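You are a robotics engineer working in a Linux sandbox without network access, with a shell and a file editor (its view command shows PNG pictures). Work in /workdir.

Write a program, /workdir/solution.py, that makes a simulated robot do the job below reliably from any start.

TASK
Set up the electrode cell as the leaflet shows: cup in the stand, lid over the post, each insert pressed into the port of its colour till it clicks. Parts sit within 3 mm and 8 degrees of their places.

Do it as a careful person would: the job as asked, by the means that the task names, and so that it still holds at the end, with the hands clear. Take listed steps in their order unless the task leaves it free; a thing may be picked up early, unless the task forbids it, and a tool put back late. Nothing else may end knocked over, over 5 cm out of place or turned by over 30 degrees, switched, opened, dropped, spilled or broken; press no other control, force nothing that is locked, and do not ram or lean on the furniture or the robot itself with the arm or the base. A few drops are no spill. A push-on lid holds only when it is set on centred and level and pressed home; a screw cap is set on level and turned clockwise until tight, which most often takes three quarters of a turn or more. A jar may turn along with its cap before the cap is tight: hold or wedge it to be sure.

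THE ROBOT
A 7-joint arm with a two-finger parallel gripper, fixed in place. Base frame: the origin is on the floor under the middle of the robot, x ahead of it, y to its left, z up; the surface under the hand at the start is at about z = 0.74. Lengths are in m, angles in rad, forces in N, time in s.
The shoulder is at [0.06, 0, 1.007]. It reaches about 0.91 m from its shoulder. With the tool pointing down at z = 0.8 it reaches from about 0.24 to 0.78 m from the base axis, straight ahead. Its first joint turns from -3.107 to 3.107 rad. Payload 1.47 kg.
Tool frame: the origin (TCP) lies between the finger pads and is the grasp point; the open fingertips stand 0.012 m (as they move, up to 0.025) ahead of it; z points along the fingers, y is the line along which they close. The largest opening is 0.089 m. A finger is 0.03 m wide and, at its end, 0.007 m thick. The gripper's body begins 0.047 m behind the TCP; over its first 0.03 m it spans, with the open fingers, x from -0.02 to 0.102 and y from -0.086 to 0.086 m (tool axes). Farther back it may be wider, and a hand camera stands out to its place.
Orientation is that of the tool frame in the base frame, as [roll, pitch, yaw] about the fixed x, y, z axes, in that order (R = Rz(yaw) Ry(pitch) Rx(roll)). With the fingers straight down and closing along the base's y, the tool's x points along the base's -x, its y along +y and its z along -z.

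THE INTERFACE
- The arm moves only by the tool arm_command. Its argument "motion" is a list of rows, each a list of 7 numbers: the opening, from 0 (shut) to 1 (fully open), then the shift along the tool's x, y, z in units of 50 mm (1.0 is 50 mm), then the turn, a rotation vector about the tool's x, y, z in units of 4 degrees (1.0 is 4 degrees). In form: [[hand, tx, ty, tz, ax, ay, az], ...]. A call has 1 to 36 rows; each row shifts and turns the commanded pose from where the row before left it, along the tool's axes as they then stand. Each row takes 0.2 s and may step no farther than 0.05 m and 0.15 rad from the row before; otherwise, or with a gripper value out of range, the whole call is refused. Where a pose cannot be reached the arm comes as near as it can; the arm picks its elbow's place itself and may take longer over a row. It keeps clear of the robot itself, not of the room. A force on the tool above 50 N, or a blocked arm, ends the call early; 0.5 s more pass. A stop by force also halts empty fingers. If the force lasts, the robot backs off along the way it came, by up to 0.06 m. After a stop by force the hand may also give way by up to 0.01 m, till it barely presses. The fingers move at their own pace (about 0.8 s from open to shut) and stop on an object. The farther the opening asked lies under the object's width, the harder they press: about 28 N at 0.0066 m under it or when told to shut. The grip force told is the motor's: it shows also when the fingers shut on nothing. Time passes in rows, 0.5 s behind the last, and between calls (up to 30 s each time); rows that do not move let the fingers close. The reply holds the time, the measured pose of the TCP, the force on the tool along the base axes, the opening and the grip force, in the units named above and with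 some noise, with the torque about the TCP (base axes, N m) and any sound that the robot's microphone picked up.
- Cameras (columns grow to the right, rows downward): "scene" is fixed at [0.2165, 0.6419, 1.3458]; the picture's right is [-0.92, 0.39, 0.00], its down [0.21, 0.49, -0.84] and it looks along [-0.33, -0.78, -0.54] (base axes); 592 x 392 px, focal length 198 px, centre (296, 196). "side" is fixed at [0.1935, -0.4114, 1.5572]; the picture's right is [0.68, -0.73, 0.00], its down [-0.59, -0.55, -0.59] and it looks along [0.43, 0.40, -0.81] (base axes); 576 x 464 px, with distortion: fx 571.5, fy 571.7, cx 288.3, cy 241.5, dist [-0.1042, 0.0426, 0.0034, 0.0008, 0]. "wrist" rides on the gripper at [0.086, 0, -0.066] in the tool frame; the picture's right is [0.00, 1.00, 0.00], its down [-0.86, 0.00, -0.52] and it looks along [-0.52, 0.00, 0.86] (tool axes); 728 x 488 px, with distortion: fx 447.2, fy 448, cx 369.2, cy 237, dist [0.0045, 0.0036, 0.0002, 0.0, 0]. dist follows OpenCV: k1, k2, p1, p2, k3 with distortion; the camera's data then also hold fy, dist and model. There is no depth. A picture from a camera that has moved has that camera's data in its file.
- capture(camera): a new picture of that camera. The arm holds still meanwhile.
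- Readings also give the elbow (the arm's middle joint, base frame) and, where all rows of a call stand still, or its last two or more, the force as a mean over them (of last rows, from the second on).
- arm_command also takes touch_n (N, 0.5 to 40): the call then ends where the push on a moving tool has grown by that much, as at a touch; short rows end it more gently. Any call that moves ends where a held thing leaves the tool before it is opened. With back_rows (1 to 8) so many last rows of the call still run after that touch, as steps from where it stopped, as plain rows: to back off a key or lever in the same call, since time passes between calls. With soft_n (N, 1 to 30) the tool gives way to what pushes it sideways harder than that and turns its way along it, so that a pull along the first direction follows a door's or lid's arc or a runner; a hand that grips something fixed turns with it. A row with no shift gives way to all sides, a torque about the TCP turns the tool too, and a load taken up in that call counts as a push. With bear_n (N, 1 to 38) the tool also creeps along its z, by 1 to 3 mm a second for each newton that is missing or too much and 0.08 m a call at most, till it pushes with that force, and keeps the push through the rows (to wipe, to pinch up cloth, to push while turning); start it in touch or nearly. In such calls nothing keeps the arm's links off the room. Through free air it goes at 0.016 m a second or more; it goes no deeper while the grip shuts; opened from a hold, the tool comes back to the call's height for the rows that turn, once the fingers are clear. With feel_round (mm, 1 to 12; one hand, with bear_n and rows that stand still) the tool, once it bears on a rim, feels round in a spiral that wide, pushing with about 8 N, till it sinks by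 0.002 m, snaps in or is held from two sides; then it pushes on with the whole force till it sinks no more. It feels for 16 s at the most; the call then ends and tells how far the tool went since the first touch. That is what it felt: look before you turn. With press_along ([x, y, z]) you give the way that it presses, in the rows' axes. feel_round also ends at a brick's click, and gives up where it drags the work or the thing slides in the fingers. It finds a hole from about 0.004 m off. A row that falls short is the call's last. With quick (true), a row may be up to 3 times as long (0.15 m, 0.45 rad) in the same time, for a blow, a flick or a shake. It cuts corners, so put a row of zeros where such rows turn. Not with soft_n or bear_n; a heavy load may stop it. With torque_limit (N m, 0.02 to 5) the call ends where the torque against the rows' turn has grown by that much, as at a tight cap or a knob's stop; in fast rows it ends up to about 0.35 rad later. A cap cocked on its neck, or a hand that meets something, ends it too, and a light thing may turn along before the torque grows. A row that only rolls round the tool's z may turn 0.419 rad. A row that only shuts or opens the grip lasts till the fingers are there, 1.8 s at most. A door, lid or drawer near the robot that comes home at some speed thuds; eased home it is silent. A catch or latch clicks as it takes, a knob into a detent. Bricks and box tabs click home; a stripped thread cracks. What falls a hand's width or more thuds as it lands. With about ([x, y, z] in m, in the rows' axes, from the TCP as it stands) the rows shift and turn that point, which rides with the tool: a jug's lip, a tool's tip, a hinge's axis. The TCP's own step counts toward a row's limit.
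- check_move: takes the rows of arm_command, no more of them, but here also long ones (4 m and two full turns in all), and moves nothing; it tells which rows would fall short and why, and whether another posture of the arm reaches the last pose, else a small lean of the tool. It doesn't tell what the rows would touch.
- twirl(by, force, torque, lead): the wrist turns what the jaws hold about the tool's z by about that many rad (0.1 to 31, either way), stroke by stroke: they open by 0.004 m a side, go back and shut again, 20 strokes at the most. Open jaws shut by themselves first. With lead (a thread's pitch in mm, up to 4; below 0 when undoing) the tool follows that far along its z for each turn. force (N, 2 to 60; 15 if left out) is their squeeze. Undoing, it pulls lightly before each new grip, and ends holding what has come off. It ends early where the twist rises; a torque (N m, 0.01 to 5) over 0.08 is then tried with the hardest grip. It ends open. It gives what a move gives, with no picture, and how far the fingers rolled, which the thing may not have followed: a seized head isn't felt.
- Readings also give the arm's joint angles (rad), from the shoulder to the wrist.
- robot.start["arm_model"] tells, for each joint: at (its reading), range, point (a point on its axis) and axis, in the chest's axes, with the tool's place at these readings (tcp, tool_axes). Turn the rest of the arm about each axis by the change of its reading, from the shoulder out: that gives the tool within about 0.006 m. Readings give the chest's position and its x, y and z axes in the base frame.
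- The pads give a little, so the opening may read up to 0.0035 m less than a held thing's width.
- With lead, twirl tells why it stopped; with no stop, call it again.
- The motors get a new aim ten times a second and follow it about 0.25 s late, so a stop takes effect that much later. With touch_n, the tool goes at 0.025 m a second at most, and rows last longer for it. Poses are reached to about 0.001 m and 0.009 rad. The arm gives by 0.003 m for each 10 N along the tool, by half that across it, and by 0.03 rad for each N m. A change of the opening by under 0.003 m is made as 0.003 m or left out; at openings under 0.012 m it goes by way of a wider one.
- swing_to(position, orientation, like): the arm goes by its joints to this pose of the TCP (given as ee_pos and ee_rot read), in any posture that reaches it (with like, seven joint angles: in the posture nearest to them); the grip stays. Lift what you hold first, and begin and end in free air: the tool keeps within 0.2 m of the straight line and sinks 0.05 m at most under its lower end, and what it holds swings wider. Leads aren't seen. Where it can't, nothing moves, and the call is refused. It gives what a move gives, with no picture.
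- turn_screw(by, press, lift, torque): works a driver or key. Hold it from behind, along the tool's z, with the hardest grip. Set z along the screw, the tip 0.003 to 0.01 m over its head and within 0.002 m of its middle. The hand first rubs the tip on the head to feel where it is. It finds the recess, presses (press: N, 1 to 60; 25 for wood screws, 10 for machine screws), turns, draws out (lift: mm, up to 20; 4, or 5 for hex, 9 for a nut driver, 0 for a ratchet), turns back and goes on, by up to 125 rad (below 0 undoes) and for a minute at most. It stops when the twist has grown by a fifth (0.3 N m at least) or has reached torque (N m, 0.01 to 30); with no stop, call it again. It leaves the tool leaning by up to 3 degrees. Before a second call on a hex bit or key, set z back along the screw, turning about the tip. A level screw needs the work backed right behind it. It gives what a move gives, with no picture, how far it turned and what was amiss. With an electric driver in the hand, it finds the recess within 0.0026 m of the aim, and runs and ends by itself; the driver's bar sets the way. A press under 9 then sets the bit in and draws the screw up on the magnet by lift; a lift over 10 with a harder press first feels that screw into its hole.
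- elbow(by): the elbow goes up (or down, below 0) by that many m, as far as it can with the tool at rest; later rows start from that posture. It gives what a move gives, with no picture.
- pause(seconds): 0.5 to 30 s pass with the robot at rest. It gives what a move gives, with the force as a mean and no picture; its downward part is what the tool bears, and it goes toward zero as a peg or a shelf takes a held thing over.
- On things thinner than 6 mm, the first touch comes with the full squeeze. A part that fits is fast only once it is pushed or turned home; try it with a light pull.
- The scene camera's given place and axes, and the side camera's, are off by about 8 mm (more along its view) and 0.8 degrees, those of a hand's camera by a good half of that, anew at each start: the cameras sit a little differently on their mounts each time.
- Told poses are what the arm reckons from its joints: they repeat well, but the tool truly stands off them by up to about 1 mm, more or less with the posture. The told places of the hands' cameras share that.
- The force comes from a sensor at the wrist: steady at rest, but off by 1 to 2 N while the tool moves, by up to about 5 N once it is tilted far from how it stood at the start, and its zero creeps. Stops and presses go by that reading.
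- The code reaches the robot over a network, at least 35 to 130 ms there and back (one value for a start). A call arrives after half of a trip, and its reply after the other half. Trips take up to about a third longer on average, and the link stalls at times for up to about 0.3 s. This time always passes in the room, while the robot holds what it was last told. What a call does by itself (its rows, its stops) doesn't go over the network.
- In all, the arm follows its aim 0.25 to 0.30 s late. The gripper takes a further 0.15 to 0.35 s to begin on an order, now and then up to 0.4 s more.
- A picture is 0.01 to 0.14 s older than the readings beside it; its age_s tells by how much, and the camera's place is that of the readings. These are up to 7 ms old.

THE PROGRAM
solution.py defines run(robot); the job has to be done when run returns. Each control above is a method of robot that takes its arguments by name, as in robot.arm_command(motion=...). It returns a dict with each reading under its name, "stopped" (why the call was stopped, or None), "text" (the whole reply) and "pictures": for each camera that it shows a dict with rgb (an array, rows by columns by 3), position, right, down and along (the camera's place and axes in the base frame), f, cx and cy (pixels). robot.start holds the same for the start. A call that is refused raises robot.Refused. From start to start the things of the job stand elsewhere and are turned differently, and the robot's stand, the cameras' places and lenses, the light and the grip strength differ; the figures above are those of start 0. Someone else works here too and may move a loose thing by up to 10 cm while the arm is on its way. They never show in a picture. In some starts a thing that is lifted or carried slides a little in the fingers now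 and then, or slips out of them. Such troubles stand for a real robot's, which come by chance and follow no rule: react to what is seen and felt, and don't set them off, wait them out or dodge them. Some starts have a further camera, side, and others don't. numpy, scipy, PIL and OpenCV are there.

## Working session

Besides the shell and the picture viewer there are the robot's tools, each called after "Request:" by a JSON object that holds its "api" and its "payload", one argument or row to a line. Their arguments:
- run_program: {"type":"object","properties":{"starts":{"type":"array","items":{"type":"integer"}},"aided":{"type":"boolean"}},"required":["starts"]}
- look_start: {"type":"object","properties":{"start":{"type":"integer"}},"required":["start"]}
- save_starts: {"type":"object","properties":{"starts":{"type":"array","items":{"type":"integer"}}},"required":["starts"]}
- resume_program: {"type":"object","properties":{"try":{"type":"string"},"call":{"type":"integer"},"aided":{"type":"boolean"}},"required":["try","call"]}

Start 0 reads:
t: 0.0
ee_pos: [0.5141, 0.0731, 1.0463]
ee_rot: [3.142, 0.0, -3.142]
force: [0.0, 0.0, 0.0]
torque: [0.0, 0.0, 0.0]
grip_width: 0.0888
finger_force: 0.0
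joint angles: [1.73, -0.468, -1.307, 1.866, -0.456, 1.422, -2.618]
elbow: [0.1289, -0.1101, 1.275]
chest position: [-0.0001, 0.0001, 1.0069]
chest axes: [[1.0, 0.0, 0.0], [0.0, 1.0, 0.0], [0.0, 0.0, 1.0]]
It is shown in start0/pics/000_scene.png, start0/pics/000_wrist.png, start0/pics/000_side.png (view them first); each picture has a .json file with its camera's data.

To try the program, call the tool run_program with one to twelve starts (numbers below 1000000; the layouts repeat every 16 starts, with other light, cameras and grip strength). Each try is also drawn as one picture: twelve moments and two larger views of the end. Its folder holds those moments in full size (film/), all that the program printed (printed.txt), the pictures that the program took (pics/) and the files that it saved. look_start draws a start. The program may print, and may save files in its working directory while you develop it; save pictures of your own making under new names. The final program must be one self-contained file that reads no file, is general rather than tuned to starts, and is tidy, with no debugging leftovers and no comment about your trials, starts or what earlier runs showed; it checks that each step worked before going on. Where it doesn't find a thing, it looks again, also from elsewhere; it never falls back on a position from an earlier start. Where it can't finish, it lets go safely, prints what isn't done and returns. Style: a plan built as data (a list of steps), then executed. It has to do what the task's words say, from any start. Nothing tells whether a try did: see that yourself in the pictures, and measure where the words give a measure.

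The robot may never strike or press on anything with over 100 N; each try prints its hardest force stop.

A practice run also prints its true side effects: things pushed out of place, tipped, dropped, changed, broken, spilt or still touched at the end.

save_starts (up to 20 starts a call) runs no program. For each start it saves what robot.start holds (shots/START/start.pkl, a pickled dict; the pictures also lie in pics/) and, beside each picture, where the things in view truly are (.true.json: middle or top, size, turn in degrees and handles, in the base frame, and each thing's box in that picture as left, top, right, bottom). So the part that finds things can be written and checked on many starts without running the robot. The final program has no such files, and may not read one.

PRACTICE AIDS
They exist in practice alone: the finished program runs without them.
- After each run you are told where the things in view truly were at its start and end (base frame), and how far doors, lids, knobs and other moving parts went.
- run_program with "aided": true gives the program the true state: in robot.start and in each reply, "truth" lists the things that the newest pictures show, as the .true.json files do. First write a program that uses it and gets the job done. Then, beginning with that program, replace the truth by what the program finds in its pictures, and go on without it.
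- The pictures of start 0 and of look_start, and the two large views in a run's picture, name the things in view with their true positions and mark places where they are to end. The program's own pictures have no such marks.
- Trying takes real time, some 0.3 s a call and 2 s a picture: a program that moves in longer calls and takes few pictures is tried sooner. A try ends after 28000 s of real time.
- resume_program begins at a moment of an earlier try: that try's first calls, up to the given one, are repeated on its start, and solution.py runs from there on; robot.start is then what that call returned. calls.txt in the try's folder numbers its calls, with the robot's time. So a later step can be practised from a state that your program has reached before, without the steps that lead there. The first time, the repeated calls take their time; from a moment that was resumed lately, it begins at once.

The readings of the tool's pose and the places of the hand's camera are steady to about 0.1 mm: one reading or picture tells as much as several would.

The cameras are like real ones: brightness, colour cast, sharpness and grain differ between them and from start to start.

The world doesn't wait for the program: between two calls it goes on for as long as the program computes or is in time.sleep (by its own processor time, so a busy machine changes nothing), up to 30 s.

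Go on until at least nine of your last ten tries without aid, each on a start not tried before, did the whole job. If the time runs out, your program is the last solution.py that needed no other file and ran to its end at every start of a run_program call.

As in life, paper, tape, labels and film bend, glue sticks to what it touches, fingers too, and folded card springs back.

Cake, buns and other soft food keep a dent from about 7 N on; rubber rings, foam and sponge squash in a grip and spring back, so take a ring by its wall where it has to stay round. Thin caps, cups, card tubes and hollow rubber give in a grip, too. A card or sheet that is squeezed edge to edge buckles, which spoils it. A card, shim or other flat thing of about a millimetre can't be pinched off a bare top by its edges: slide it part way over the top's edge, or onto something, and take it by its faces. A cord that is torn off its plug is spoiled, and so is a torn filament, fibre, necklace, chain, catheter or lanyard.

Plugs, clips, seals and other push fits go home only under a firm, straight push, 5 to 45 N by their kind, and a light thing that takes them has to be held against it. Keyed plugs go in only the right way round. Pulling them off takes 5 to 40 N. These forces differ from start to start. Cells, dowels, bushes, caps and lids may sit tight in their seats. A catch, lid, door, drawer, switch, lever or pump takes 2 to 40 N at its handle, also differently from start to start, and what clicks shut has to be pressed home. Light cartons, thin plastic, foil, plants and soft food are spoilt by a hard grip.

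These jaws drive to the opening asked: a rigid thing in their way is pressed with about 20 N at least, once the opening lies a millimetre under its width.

```bash
cd /workdir; ls -laR . | head -50; cat start0/pics/*.json; nproc; free -g; python3 -c "import cv2, scipy, numpy; print(cv2.__version__, scipy.__version__, numpy.__version__)"; pip list 2>/dev/null
```

```text
.:
total 16
drwxr-xr-x  4 agent agent 4096 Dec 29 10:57 .
drwxr-xr-x 22 root  root  4096 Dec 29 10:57 ..
drwxr-xr-x  2 agent agent 4096 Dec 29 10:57 pics
drwxr-xr-x  3 agent agent 4096 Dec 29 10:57 start0

./pics:
total 8
drwxr-xr-x 2 agent agent 4096 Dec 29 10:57 .
drwxr-xr-x 4 agent agent 4096 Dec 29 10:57 ..

./start0:
total 12
drwxr-xr-x 3 agent agent 4096 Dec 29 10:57 .
drwxr-xr-x 4 agent agent 4096 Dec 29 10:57 ..
drwxr-xr-x 2 agent agent 4096 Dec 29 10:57 pics

./start0/pics:
total 1184
drwxr-xr-x 2 agent agent   4096 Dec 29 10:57 .
drwxr-xr-x 3 agent agent   4096 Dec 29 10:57 ..
-rw-r--r-- 1 agent agent    198 Jan  1  1970 000_scene.json
-rw-r--r-- 1 agent agent 385216 Jan  1  1970 000_scene.png
-rw-r--r-- 1 agent agent    276 Jan  1  1970 000_side.json
-rw-r--r-- 1 agent agent 373106 Jan  1  1970 000_side.png
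-rw-r--r-- 1 agent agent    266 Jan  1  1970 000_wrist.json
-rw-r--r-- 1 agent agent 425316 Jan  1  1970 000_wrist.png
{"position": [0.2165, 0.6419, 1.3458], "right": [-0.9205, 0.3907, 0.0], "down": [0.2101, 0.4949, -0.8432], "along": [-0.3294, -0.7761, -0.5377], "f": 198.4, "cx": 296.0, "cy": 196.0, "age_s": 0.113}{"position": [0.1935, -0.4114, 1.5572], "right": [0.6808, -0.7324, 0.0], "down": [-0.5919, -0.5502, -0.5889], "along": [0.4314, 0.401, -0.8082], "f": 571.5, "cx": 288.3, "cy": 241.5, "fy": 571.7, "dist": [-0.1042, 0.0426, 0.0034, 0.0008, 0], "model": "radial", "age_s": 0.115}{"position": [0.4282, 0.073, 1.1115], "right": [-0.0002, 1.0, -0.0001], "down": [0.8569, 0.0002, 0.5154], "along": [0.5154, 0.0, -0.8569], "f": 447.2, "cx": 369.2, "cy": 237.0, "fy": 448.0, "dist": [0.0045, 0.0036, 0.0002, 0.0, 0], "model": "radial", "age_s": 0.116}2
               total        used        free      shared  buff/cache   available
Mem:               3           0           3           0           0           3
Swap:              0           0           0
4.12.0 1.16.1 2.3.5
```

View /workdir/start0/pics/000_scene.png

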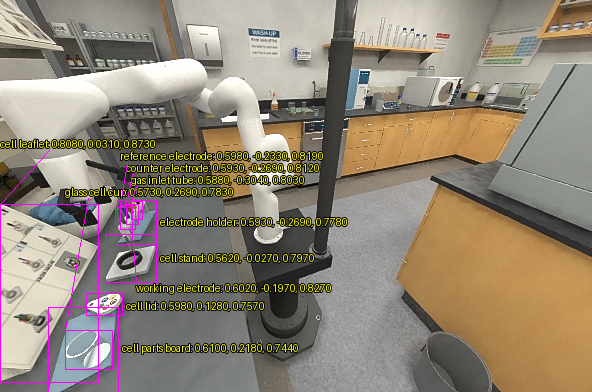

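View /workdir/start0/pics/000_wrist.png

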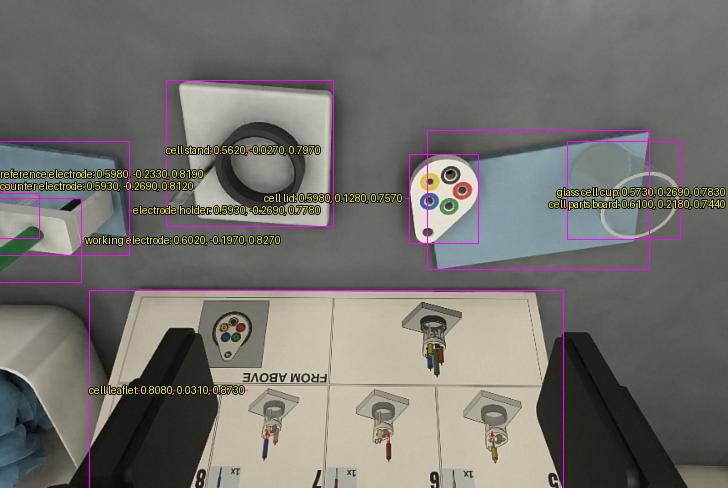

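View /workdir/start0/pics/000_side.png

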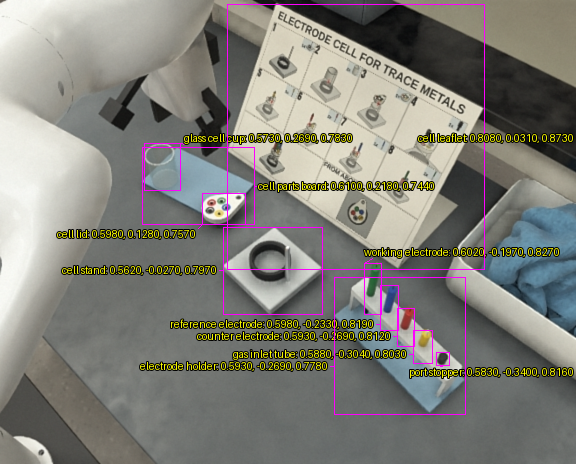

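Request:
{"api": "save_starts", "payload": {
  "starts": [0,1,2,3,4,5,6,7,8,9,10,11,12,13,14,15]
}}

```text
shots/0: start.pkl, pics/000_scene.true.json, pics/000_wrist.true.json, pics/000_side.true.json
shots/1: start.pkl, pics/000_scene.true.json, pics/000_wrist.true.json, pics/000_side.true.json
shots/2: start.pkl, pics/000_scene.true.json, pics/000_wrist.true.json, pics/000_side.true.json
shots/3: start.pkl, pics/000_scene.true.json, pics/000_wrist.true.json, pics/000_side.true.json
shots/4: start.pkl, pics/000_scene.true.json, pics/000_wrist.true.json, pics/000_side.true.json
shots/5: start.pkl, pics/000_scene.true.json, pics/000_wrist.true.json, pics/000_side.true.json
shots/6: start.pkl, pics/000_scene.true.json, pics/000_wrist.true.json, pics/000_side.true.json
shots/7: start.pkl, pics/000_scene.true.json, pics/000_wrist.true.json, pics/000_side.true.json
shots/8: start.pkl, pics/000_scene.true.json, pics/000_wrist.true.json, pics/000_side.true.json
shots/9: start.pkl, pics/000_scene.true.json, pics/000_wrist.true.json, pics/000_side.true.json
shots/10: start.pkl, pics/000_scene.true.json, pics/000_wrist.true.json, pics/000_side.true.json
shots/11: start.pkl, pics/000_scene.true.json, pics/000_wrist.true.json, pics/000_side.true.json
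shots/12: start.pkl, pics/000_scene.true.json, pics/000_wrist.true.json, pics/000_side.true.json
shots/13: start.pkl, pics/000_scene.true.json, pics/000_wrist.true.json, pics/000_side.true.json
shots/14: start.pkl, pics/000_scene.true.json, pics/000_wrist.true.json, pics/000_side.true.json
shots/15: start.pkl, pics/000_scene.true.json, pics/000_wrist.true.json, pics/000_side.true.json
```

```bash
cd /workdir; ls shots/0 shots/0/pics; cat shots/0/pics/000_wrist.true.json; echo; cat shots/0/pics/000_side.true.json; python3 -c "
import pickle
d=pickle.load(open('shots/0/start.pkl','rb'))
for k,v in d.items():
    if k=='pictures':
        for c,p in v.items(): print(c,{a:(b if a!='rgb' else b.shape) for a,b in p.items()})
    else: print(k,v)
"
```

```text
shots/0:
pics
start.pkl

shots/0/pics:
000_scene.json
000_scene.png
000_scene.true.json
000_side.json
000_side.png
000_side.true.json
000_wrist.json
000_wrist.png
000_wrist.true.json
{"time_s": 0.0, "things": [{"name": "cell stand", "centre": [0.562, -0.027, 0.797], "size": [0.12, 0.12, 0.114], "yaw": 176.0, "tilt": 0, "foot_top_z": [0.74, 0.854], "box": [166, 80, 333, 226]}, {"name": "glass cell cup", "centre": [0.573, 0.269, 0.783], "size": [0.055, 0.055, 0.07], "yaw": 103.0, "tilt": 0, "foot_top_z": [0.748, 0.818], "box": [567, 141, 680, 239]}, {"name": "cell lid", "centre": [0.598, 0.128, 0.757], "size": [0.058, 0.083, 0.019], "yaw": -105.0, "tilt": 0, "foot_top_z": [0.748, 0.767], "box": [409, 154, 478, 243]}, {"name": "port stopper", "centre": [0.583, -0.34, 0.816], "size": [0.013, 0.013, 0.032], "yaw": -98.0, "tilt": 0, "foot_top_z": [0.8, 0.832]}, {"name": "gas inlet tube", "centre": [0.588, -0.304, 0.803], "size": [0.013, 0.013, 0.103], "yaw": -98.0, "tilt": 0, "foot_top_z": [0.752, 0.855]}, {"name": "counter electrode",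 "centre": [0.593, -0.269, 0.812], "size": [0.013, 0.013, 0.113], "yaw": -98.0, "tilt": 0, "foot_top_z": [0.756, 0.869], "box": [-12, 188, -2, 198]}, {"name": "reference electrode", "centre": [0.598, -0.233, 0.819], "size": [0.013, 0.013, 0.127], "yaw": -98.0, "tilt": 0, "foot_top_z": [0.756, 0.883], "box": [-12, 193, 39, 238]}, {"name": "working electrode", "centre": [0.602, -0.197, 0.827], "size": [0.013, 0.013, 0.141], "yaw": -98.0, "tilt": 0, "foot_top_z": [0.756, 0.897], "box": [-12, 198, 81, 282]}, {"name": "cell parts board", "centre": [0.61, 0.218, 0.744], "size": [0.19, 0.11, 0.008], "yaw": -79.0, "tilt": 0, "foot_top_z": [0.74, 0.748], "box": [427, 130, 649, 269]}, {"name": "cell leaflet", "centre": [0.808, 0.031, 0.873], "size": [0.42, 0.193, 0.265], "yaw": -90.0, "tilt": 0, "foot_top_z": [0.74, 1.005], "box": [89, 290, 563, 492]}, {"name": "electrode holder", "centre": [0.593, -0.269, 0.778], "size": [0.21, 0.08, 0.076], "yaw": -98.0, "tilt": 0, "foot_top_z": [0.74, 0.816], "box": [-12, 141, 129, 255]}]}
{"time_s": 0.0, "things": [{"name": "cell stand", "centre": [0.562, -0.027, 0.797], "size": [0.12, 0.12, 0.114], "yaw": 176.0, "tilt": 0, "foot_top_z": [0.74, 0.854], "box": [223, 227, 322, 314]}, {"name": "glass cell cup", "centre": [0.573, 0.269, 0.783], "size": [0.055, 0.055, 0.07], "yaw": 103.0, "tilt": 0, "foot_top_z": [0.748, 0.818], "box": [144, 143, 180, 190]}, {"name": "cell lid", "centre": [0.598, 0.128, 0.757], "size": [0.058, 0.083, 0.019], "yaw": -105.0, "tilt": 0, "foot_top_z": [0.748, 0.767], "box": [202, 193, 245, 224]}, {"name": "port stopper", "centre": [0.583, -0.34, 0.816], "size": [0.013, 0.013, 0.032], "yaw": -98.0, "tilt": 0, "foot_top_z": [0.8, 0.832], "box": [436, 352, 449, 365]}, {"name": "gas inlet tube", "centre": [0.588, -0.304, 0.803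], "size": [0.013, 0.013, 0.103], "yaw": -98.0, "tilt": 0, "foot_top_z": [0.752, 0.855], "box": [413, 330, 432, 363]}, {"name": "counter electrode", "centre": [0.593, -0.269, 0.812], "size": [0.013, 0.013, 0.113], "yaw": -98.0, "tilt": 0, "foot_top_z": [0.756, 0.869], "box": [397, 308, 414, 346]}, {"name": "reference electrode", "centre": [0.598, -0.233, 0.819], "size": [0.013, 0.013, 0.127], "yaw": -98.0, "tilt": 0, "foot_top_z": [0.756, 0.883], "box": [380, 285, 398, 330]}, {"name": "working electrode", "centre": [0.602, -0.197, 0.827], "size": [0.013, 0.013, 0.141], "yaw": -98.0, "tilt": 0, "foot_top_z": [0.756, 0.897], "box": [364, 263, 381, 314]}, {"name": "cell parts board", "centre": [0.61, 0.218, 0.744], "size": [0.19, 0.11, 0.008], "yaw": -79.0, "tilt": 0, "foot_top_z": [0.74, 0.748], "box": [142, 147, 254, 224]}, {"name": "cell leaflet", "centre": [0.808, 0.031, 0.873], "size": [0.42, 0.193, 0.265], "yaw": -90.0, "tilt": 0, "foot_top_z": [0.74, 1.005], "box": [227, 4, 484, 269]}, {"name": "electrode holder", "centre": [0.593, -0.269, 0.778], "size": [0.21, 0.08, 0.076], "yaw": -98.0, "tilt": 0, "foot_top_z": [0.74, 0.816], "box": [334, 277, 465, 414]}]}stopped None
text t: 0.0
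ee_pos: [0.5141, 0.0731, 1.0463]
ee_rot: [3.142, 0.0, -3.142]
force: [0.0, 0.0, 0.0]
torque: [0.0, 0.0, 0.0]
grip_width: 0.0888
finger_force: 0.0
joint angles: [1.73, -0.468, -1.307, 1.866, -0.456, 1.422, -2.618]
elbow: [0.1289, -0.1101, 1.275]
chest position: [-0.0001, 0.0001, 1.0069]
chest axes: [[1.0, 0.0, 0.0], [0.0, 1.0, 0.0], [0.0, 0.0, 1.0]]
t 0.0
ee_pos [0.5141, 0.0731, 1.0463]
ee_rot [3.142, 0.0, -3.142]
force [0.0, 0.0, 0.0]
torque [0.0, 0.0, 0.0]
grip_width 0.0888
finger_force 0.0
joint angles [1.73, -0.468, -1.307, 1.866, -0.456, 1.422, -2.618]
elbow [0.1289, -0.1101, 1.275]
chest position [-0.0001, 0.0001, 1.0069]
chest axes [[1.0, 0.0, 0.0], [0.0, 1.0, 0.0], [0.0, 0.0, 1.0]]
scene {'position': array([0.2165, 0.6419, 1.3458]), 'right': array([-0.9205,  0.3907,  0.    ]), 'down': array([ 0.2101,  0.4949, -0.8432]), 'along': array([-0.3294, -0.7761, -0.5377]), 'f': 198.4, 'cx': 296.0, 'cy': 196.0, 'age_s': 0.113, 'rgb': (392, 592, 3)}
wrist {'position': array([0.4282, 0.073 , 1.1115]), 'right': array([-2.e-04,  1.e+00, -1.e-04]), 'down': array([8.569e-01, 2.000e-04, 5.154e-01]), 'along': array([ 0.5154,  0.    , -0.8569]), 'f': 447.2, 'cx': 369.2, 'cy': 237.0, 'fy': 448.0, 'dist': array([0.0045, 0.0036, 0.0002, 0.    , 0.    ]), 'model': 'radial', 'age_s': 0.116, 'rgb': (488, 728, 3)}
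side {'position': array([ 0.1935, -0.4114,  1.5572]), 'right': array([ 0.6808, -0.7324,  0.    ]), 'down': array([-0.5919, -0.5502, -0.5889]), 'along': array([ 0.4314,  0.401 , -0.8082]), 'f': 571.5, 'cx': 288.3, 'cy': 241.5, 'fy': 571.7, 'dist': array([-0.1042,  0.0426,  0.0034,  0.0008,  0.    ]), 'model': 'radial', 'age_s': 0.115, 'rgb': (464, 576, 3)}
arm_model {'at': [1.73032, -0.4674, -1.30795, 1.86593, -0.45553, 1.42297, -2.6173], 'range': [[-3.05433, 3.05433], [-2.02458, 2.05949], [-3.05433, 3.05433], [-0.05236, 3.15905], [-3.05433, 3.05433], [-1.65806, 3.10669], [-3.05433, 3.05433]], 'point': [[0.06, 0.0, 0.0], [0.06, 0.0, 0.0], [0.081, -0.1303, 0.2616], [0.1291, -0.1103, 0.2677], [0.4483, 0.035, 0.286], [0.4483, 0.035, 0.286], [0.514, 0.073, 0.189]], 'axis': [[0.0, 0.0, 1.0], [-0.9873, -0.1588, 0.0], [0.0716, -0.4448, 0.8928], [-0.3935, 0.8099, 0.4351], [0.8561, 0.4953, -0.1476], [-0.5007, 0.8656, 0.0], [-0.0003, -0.0002, -1.0]], 'slides': [False, False, False, False, False, False, False], 'tcp': [0.514, 0.073, 0.0392], 'tool_axes': [[-1.0, -0.0001, 0.0003], [-0.0001, 1.0, -0.0002], [-0.0003, -0.0002, -1.0]]}
```

```bash
cd /workdir; mkdir -p dev; python3 -c "
import pickle,cv2,numpy as np
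for cam in ['wrist','side','scene']:
  ims=[]
  for s in range(16):
    d=pickle.load(open(f'shots/{s}/start.pkl','rb'))
    p=d['pictures'].get(cam)
    if cam=='wrist': print(s,d['ee_pos'],d['ee_rot'],d['grip_width'],[(c,q['rgb'].shape,q['f']) for c,q in d['pictures'].items()], p['position'],p['along'])
    im=cv2.resize(p['rgb'][:,:,::-1],(480,322),interpolation=cv2.INTER_AREA) if p else np.zeros((322,480,3),np.uint8)
    cv2.putText(im,str(s),(5,20),0,0.7,(0,255,255),2)
    ims.append(im)
  cv2.imwrite(f'dev/m_{cam}.png',np.vstack([np.hstack(ims[i*4:i*4+4]) for i in range(4)]))
"
```

```text
0 [0.5141, 0.0731, 1.0463] [3.142, 0.0, -3.142] 0.0888 [('scene', (392, 592, 3), 198.4), ('wrist', (488, 728, 3), 447.2), ('side', (464, 576, 3), 571.5)] [0.4282 0.073  1.1115] [ 0.5154  0.     -0.8569]
1 [0.41, -0.3422, 1.0539] [-3.14, 0.0, -3.142] 0.0887 [('scene', (392, 592, 3), 261.8), ('wrist', (488, 728, 3), 447.2), ('side', (464, 576, 3), 462.8)] [ 0.323  -0.3422  1.1192] [ 5.180e-01 -1.000e-04 -8.554e-01]
2 [0.4476, 0.1914, 1.0512] [-3.142, 0.002, -3.141] 0.0888 [('scene', (392, 592, 3), 231.1), ('wrist', (488, 728, 3), 447.2), ('side', (464, 576, 3), 578.7)] [0.3609 0.1908 1.1166] [ 5.195e-01  5.000e-04 -8.544e-01]
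3 [0.4624, 0.0774, 1.0355] [3.14, 0.0, -3.141] 0.0888 [('scene', (392, 592, 3), 269.4), ('wrist', (488, 728, 3), 447.2), ('side', (464, 576, 3), 534.8)] [0.3763 0.0782 1.101 ] [ 0.5174  0.0014 -0.8557]
4 [0.414, -0.2074, 1.0404] [-3.14, 0.002, -3.142] 0.0888 [('scene', (392, 592, 3), 269.3), ('wrist', (488, 728, 3), 447.2), ('side', (464, 576, 3), 460.6)] [ 0.3285 -0.2065  1.1031] [ 5.184e-01  8.000e-04 -8.551e-01]
5 [0.3776, -0.0922, 1.1016] [3.14, 0.0, 3.142] 0.0888 [('scene', (392, 592, 3), 270.9), ('wrist', (488, 728, 3), 447.2), ('side', (464, 576, 3), 462.8)] [ 0.2915 -0.0928  1.167 ] [ 5.182e-01  2.000e-04 -8.553e-01]
6 [0.4245, 0.0311, 1.0367] [-3.142, 0.0, 3.141] 0.0888 [('scene', (392, 592, 3), 307.9), ('wrist', (488, 728, 3), 447.2), ('side', (464, 576, 3), 485.7)] [0.3378 0.0319 1.1022] [ 5.186e-01  7.000e-04 -8.550e-01]
7 [0.3778, 0.3402, 0.9958] [-3.141, 0.0, 3.141] 0.0887 [('scene', (392, 592, 3), 279.5), ('wrist', (488, 728, 3), 447.2), ('side', (464, 576, 3), 578.7)] [0.2909 0.3399 1.0613] [ 0.5162 -0.0015 -0.8565]
8 [0.4033, 0.3337, 1.0402] [-3.141, 0.0, 3.141] 0.0888 [('scene', (392, 592, 3), 211.9), ('wrist', (488, 728, 3), 447.2), ('side', (464, 576, 3), 523.8)] [0.3168 0.3345 1.1054] [ 0.5171 -0.0015 -0.856 ]
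9 [0.3949, 0.3477, 1.0847] [-3.141, -0.002, 3.14] 0.0887 [('scene', (392, 592, 3), 296.3), ('wrist', (488, 728, 3), 447.2), ('side', (464, 576, 3), 466.5)] [0.3088 0.3481 1.15  ] [ 0.5175 -0.001  -0.8557]
10 [0.4057, -0.206, 1.0346] [-3.142, 0.0, -3.142] 0.0888 [('scene', (392, 592, 3), 223.4), ('wrist', (488, 728, 3), 447.2), ('side', (464, 576, 3), 578.7)] [ 0.3196 -0.2063  1.0981] [ 5.180e-01 -1.000e-04 -8.555e-01]
11 [0.4463, 0.1221, 1.0078] [-3.139, 0.0, -3.14] 0.0888 [('scene', (392, 592, 3), 221.9), ('wrist', (488, 728, 3), 447.2), ('side', (464, 576, 3), 578.7)] [0.3595 0.1226 1.0731] [ 0.5163 -0.0015 -0.8564]
12 [0.4418, -0.1379, 1.0543] [3.141, 0.0, 3.142] 0.0887 [('scene', (392, 592, 3), 234.2), ('wrist', (488, 728, 3), 447.2), ('side', (464, 576, 3), 578.7)] [ 0.3558 -0.1382  1.1197] [ 5.176e-01 -2.000e-04 -8.556e-01]
13 [0.3731, -0.1197, 1.0735] [-3.141, 0.0, 3.142] 0.0889 [('scene', (392, 592, 3), 271.5), ('wrist', (488, 728, 3), 447.2), ('side', (464, 576, 3), 512.7)] [ 0.2871 -0.1189  1.1386] [ 5.178e-01 -2.000e-04 -8.555e-01]
14 [0.4138, 0.0803, 1.0431] [3.141, 0.002, 3.138] 0.0888 [('scene', (392, 592, 3), 275.4), ('wrist', (488, 728, 3), 447.2), ('side', (464, 576, 3), 578.7)] [0.3271 0.0802 1.1084] [ 0.5195 -0.0023 -0.8545]
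15 [0.3532, 0.1351, 1.0301] [3.142, 0.0, -3.141] 0.0888 [('scene', (392, 592, 3), 225.7), ('wrist', (488, 728, 3), 447.2), ('side', (464, 576, 3), 558.9)] [0.2675 0.1352 1.0952] [ 5.188e-01  4.000e-04 -8.550e-01]
```

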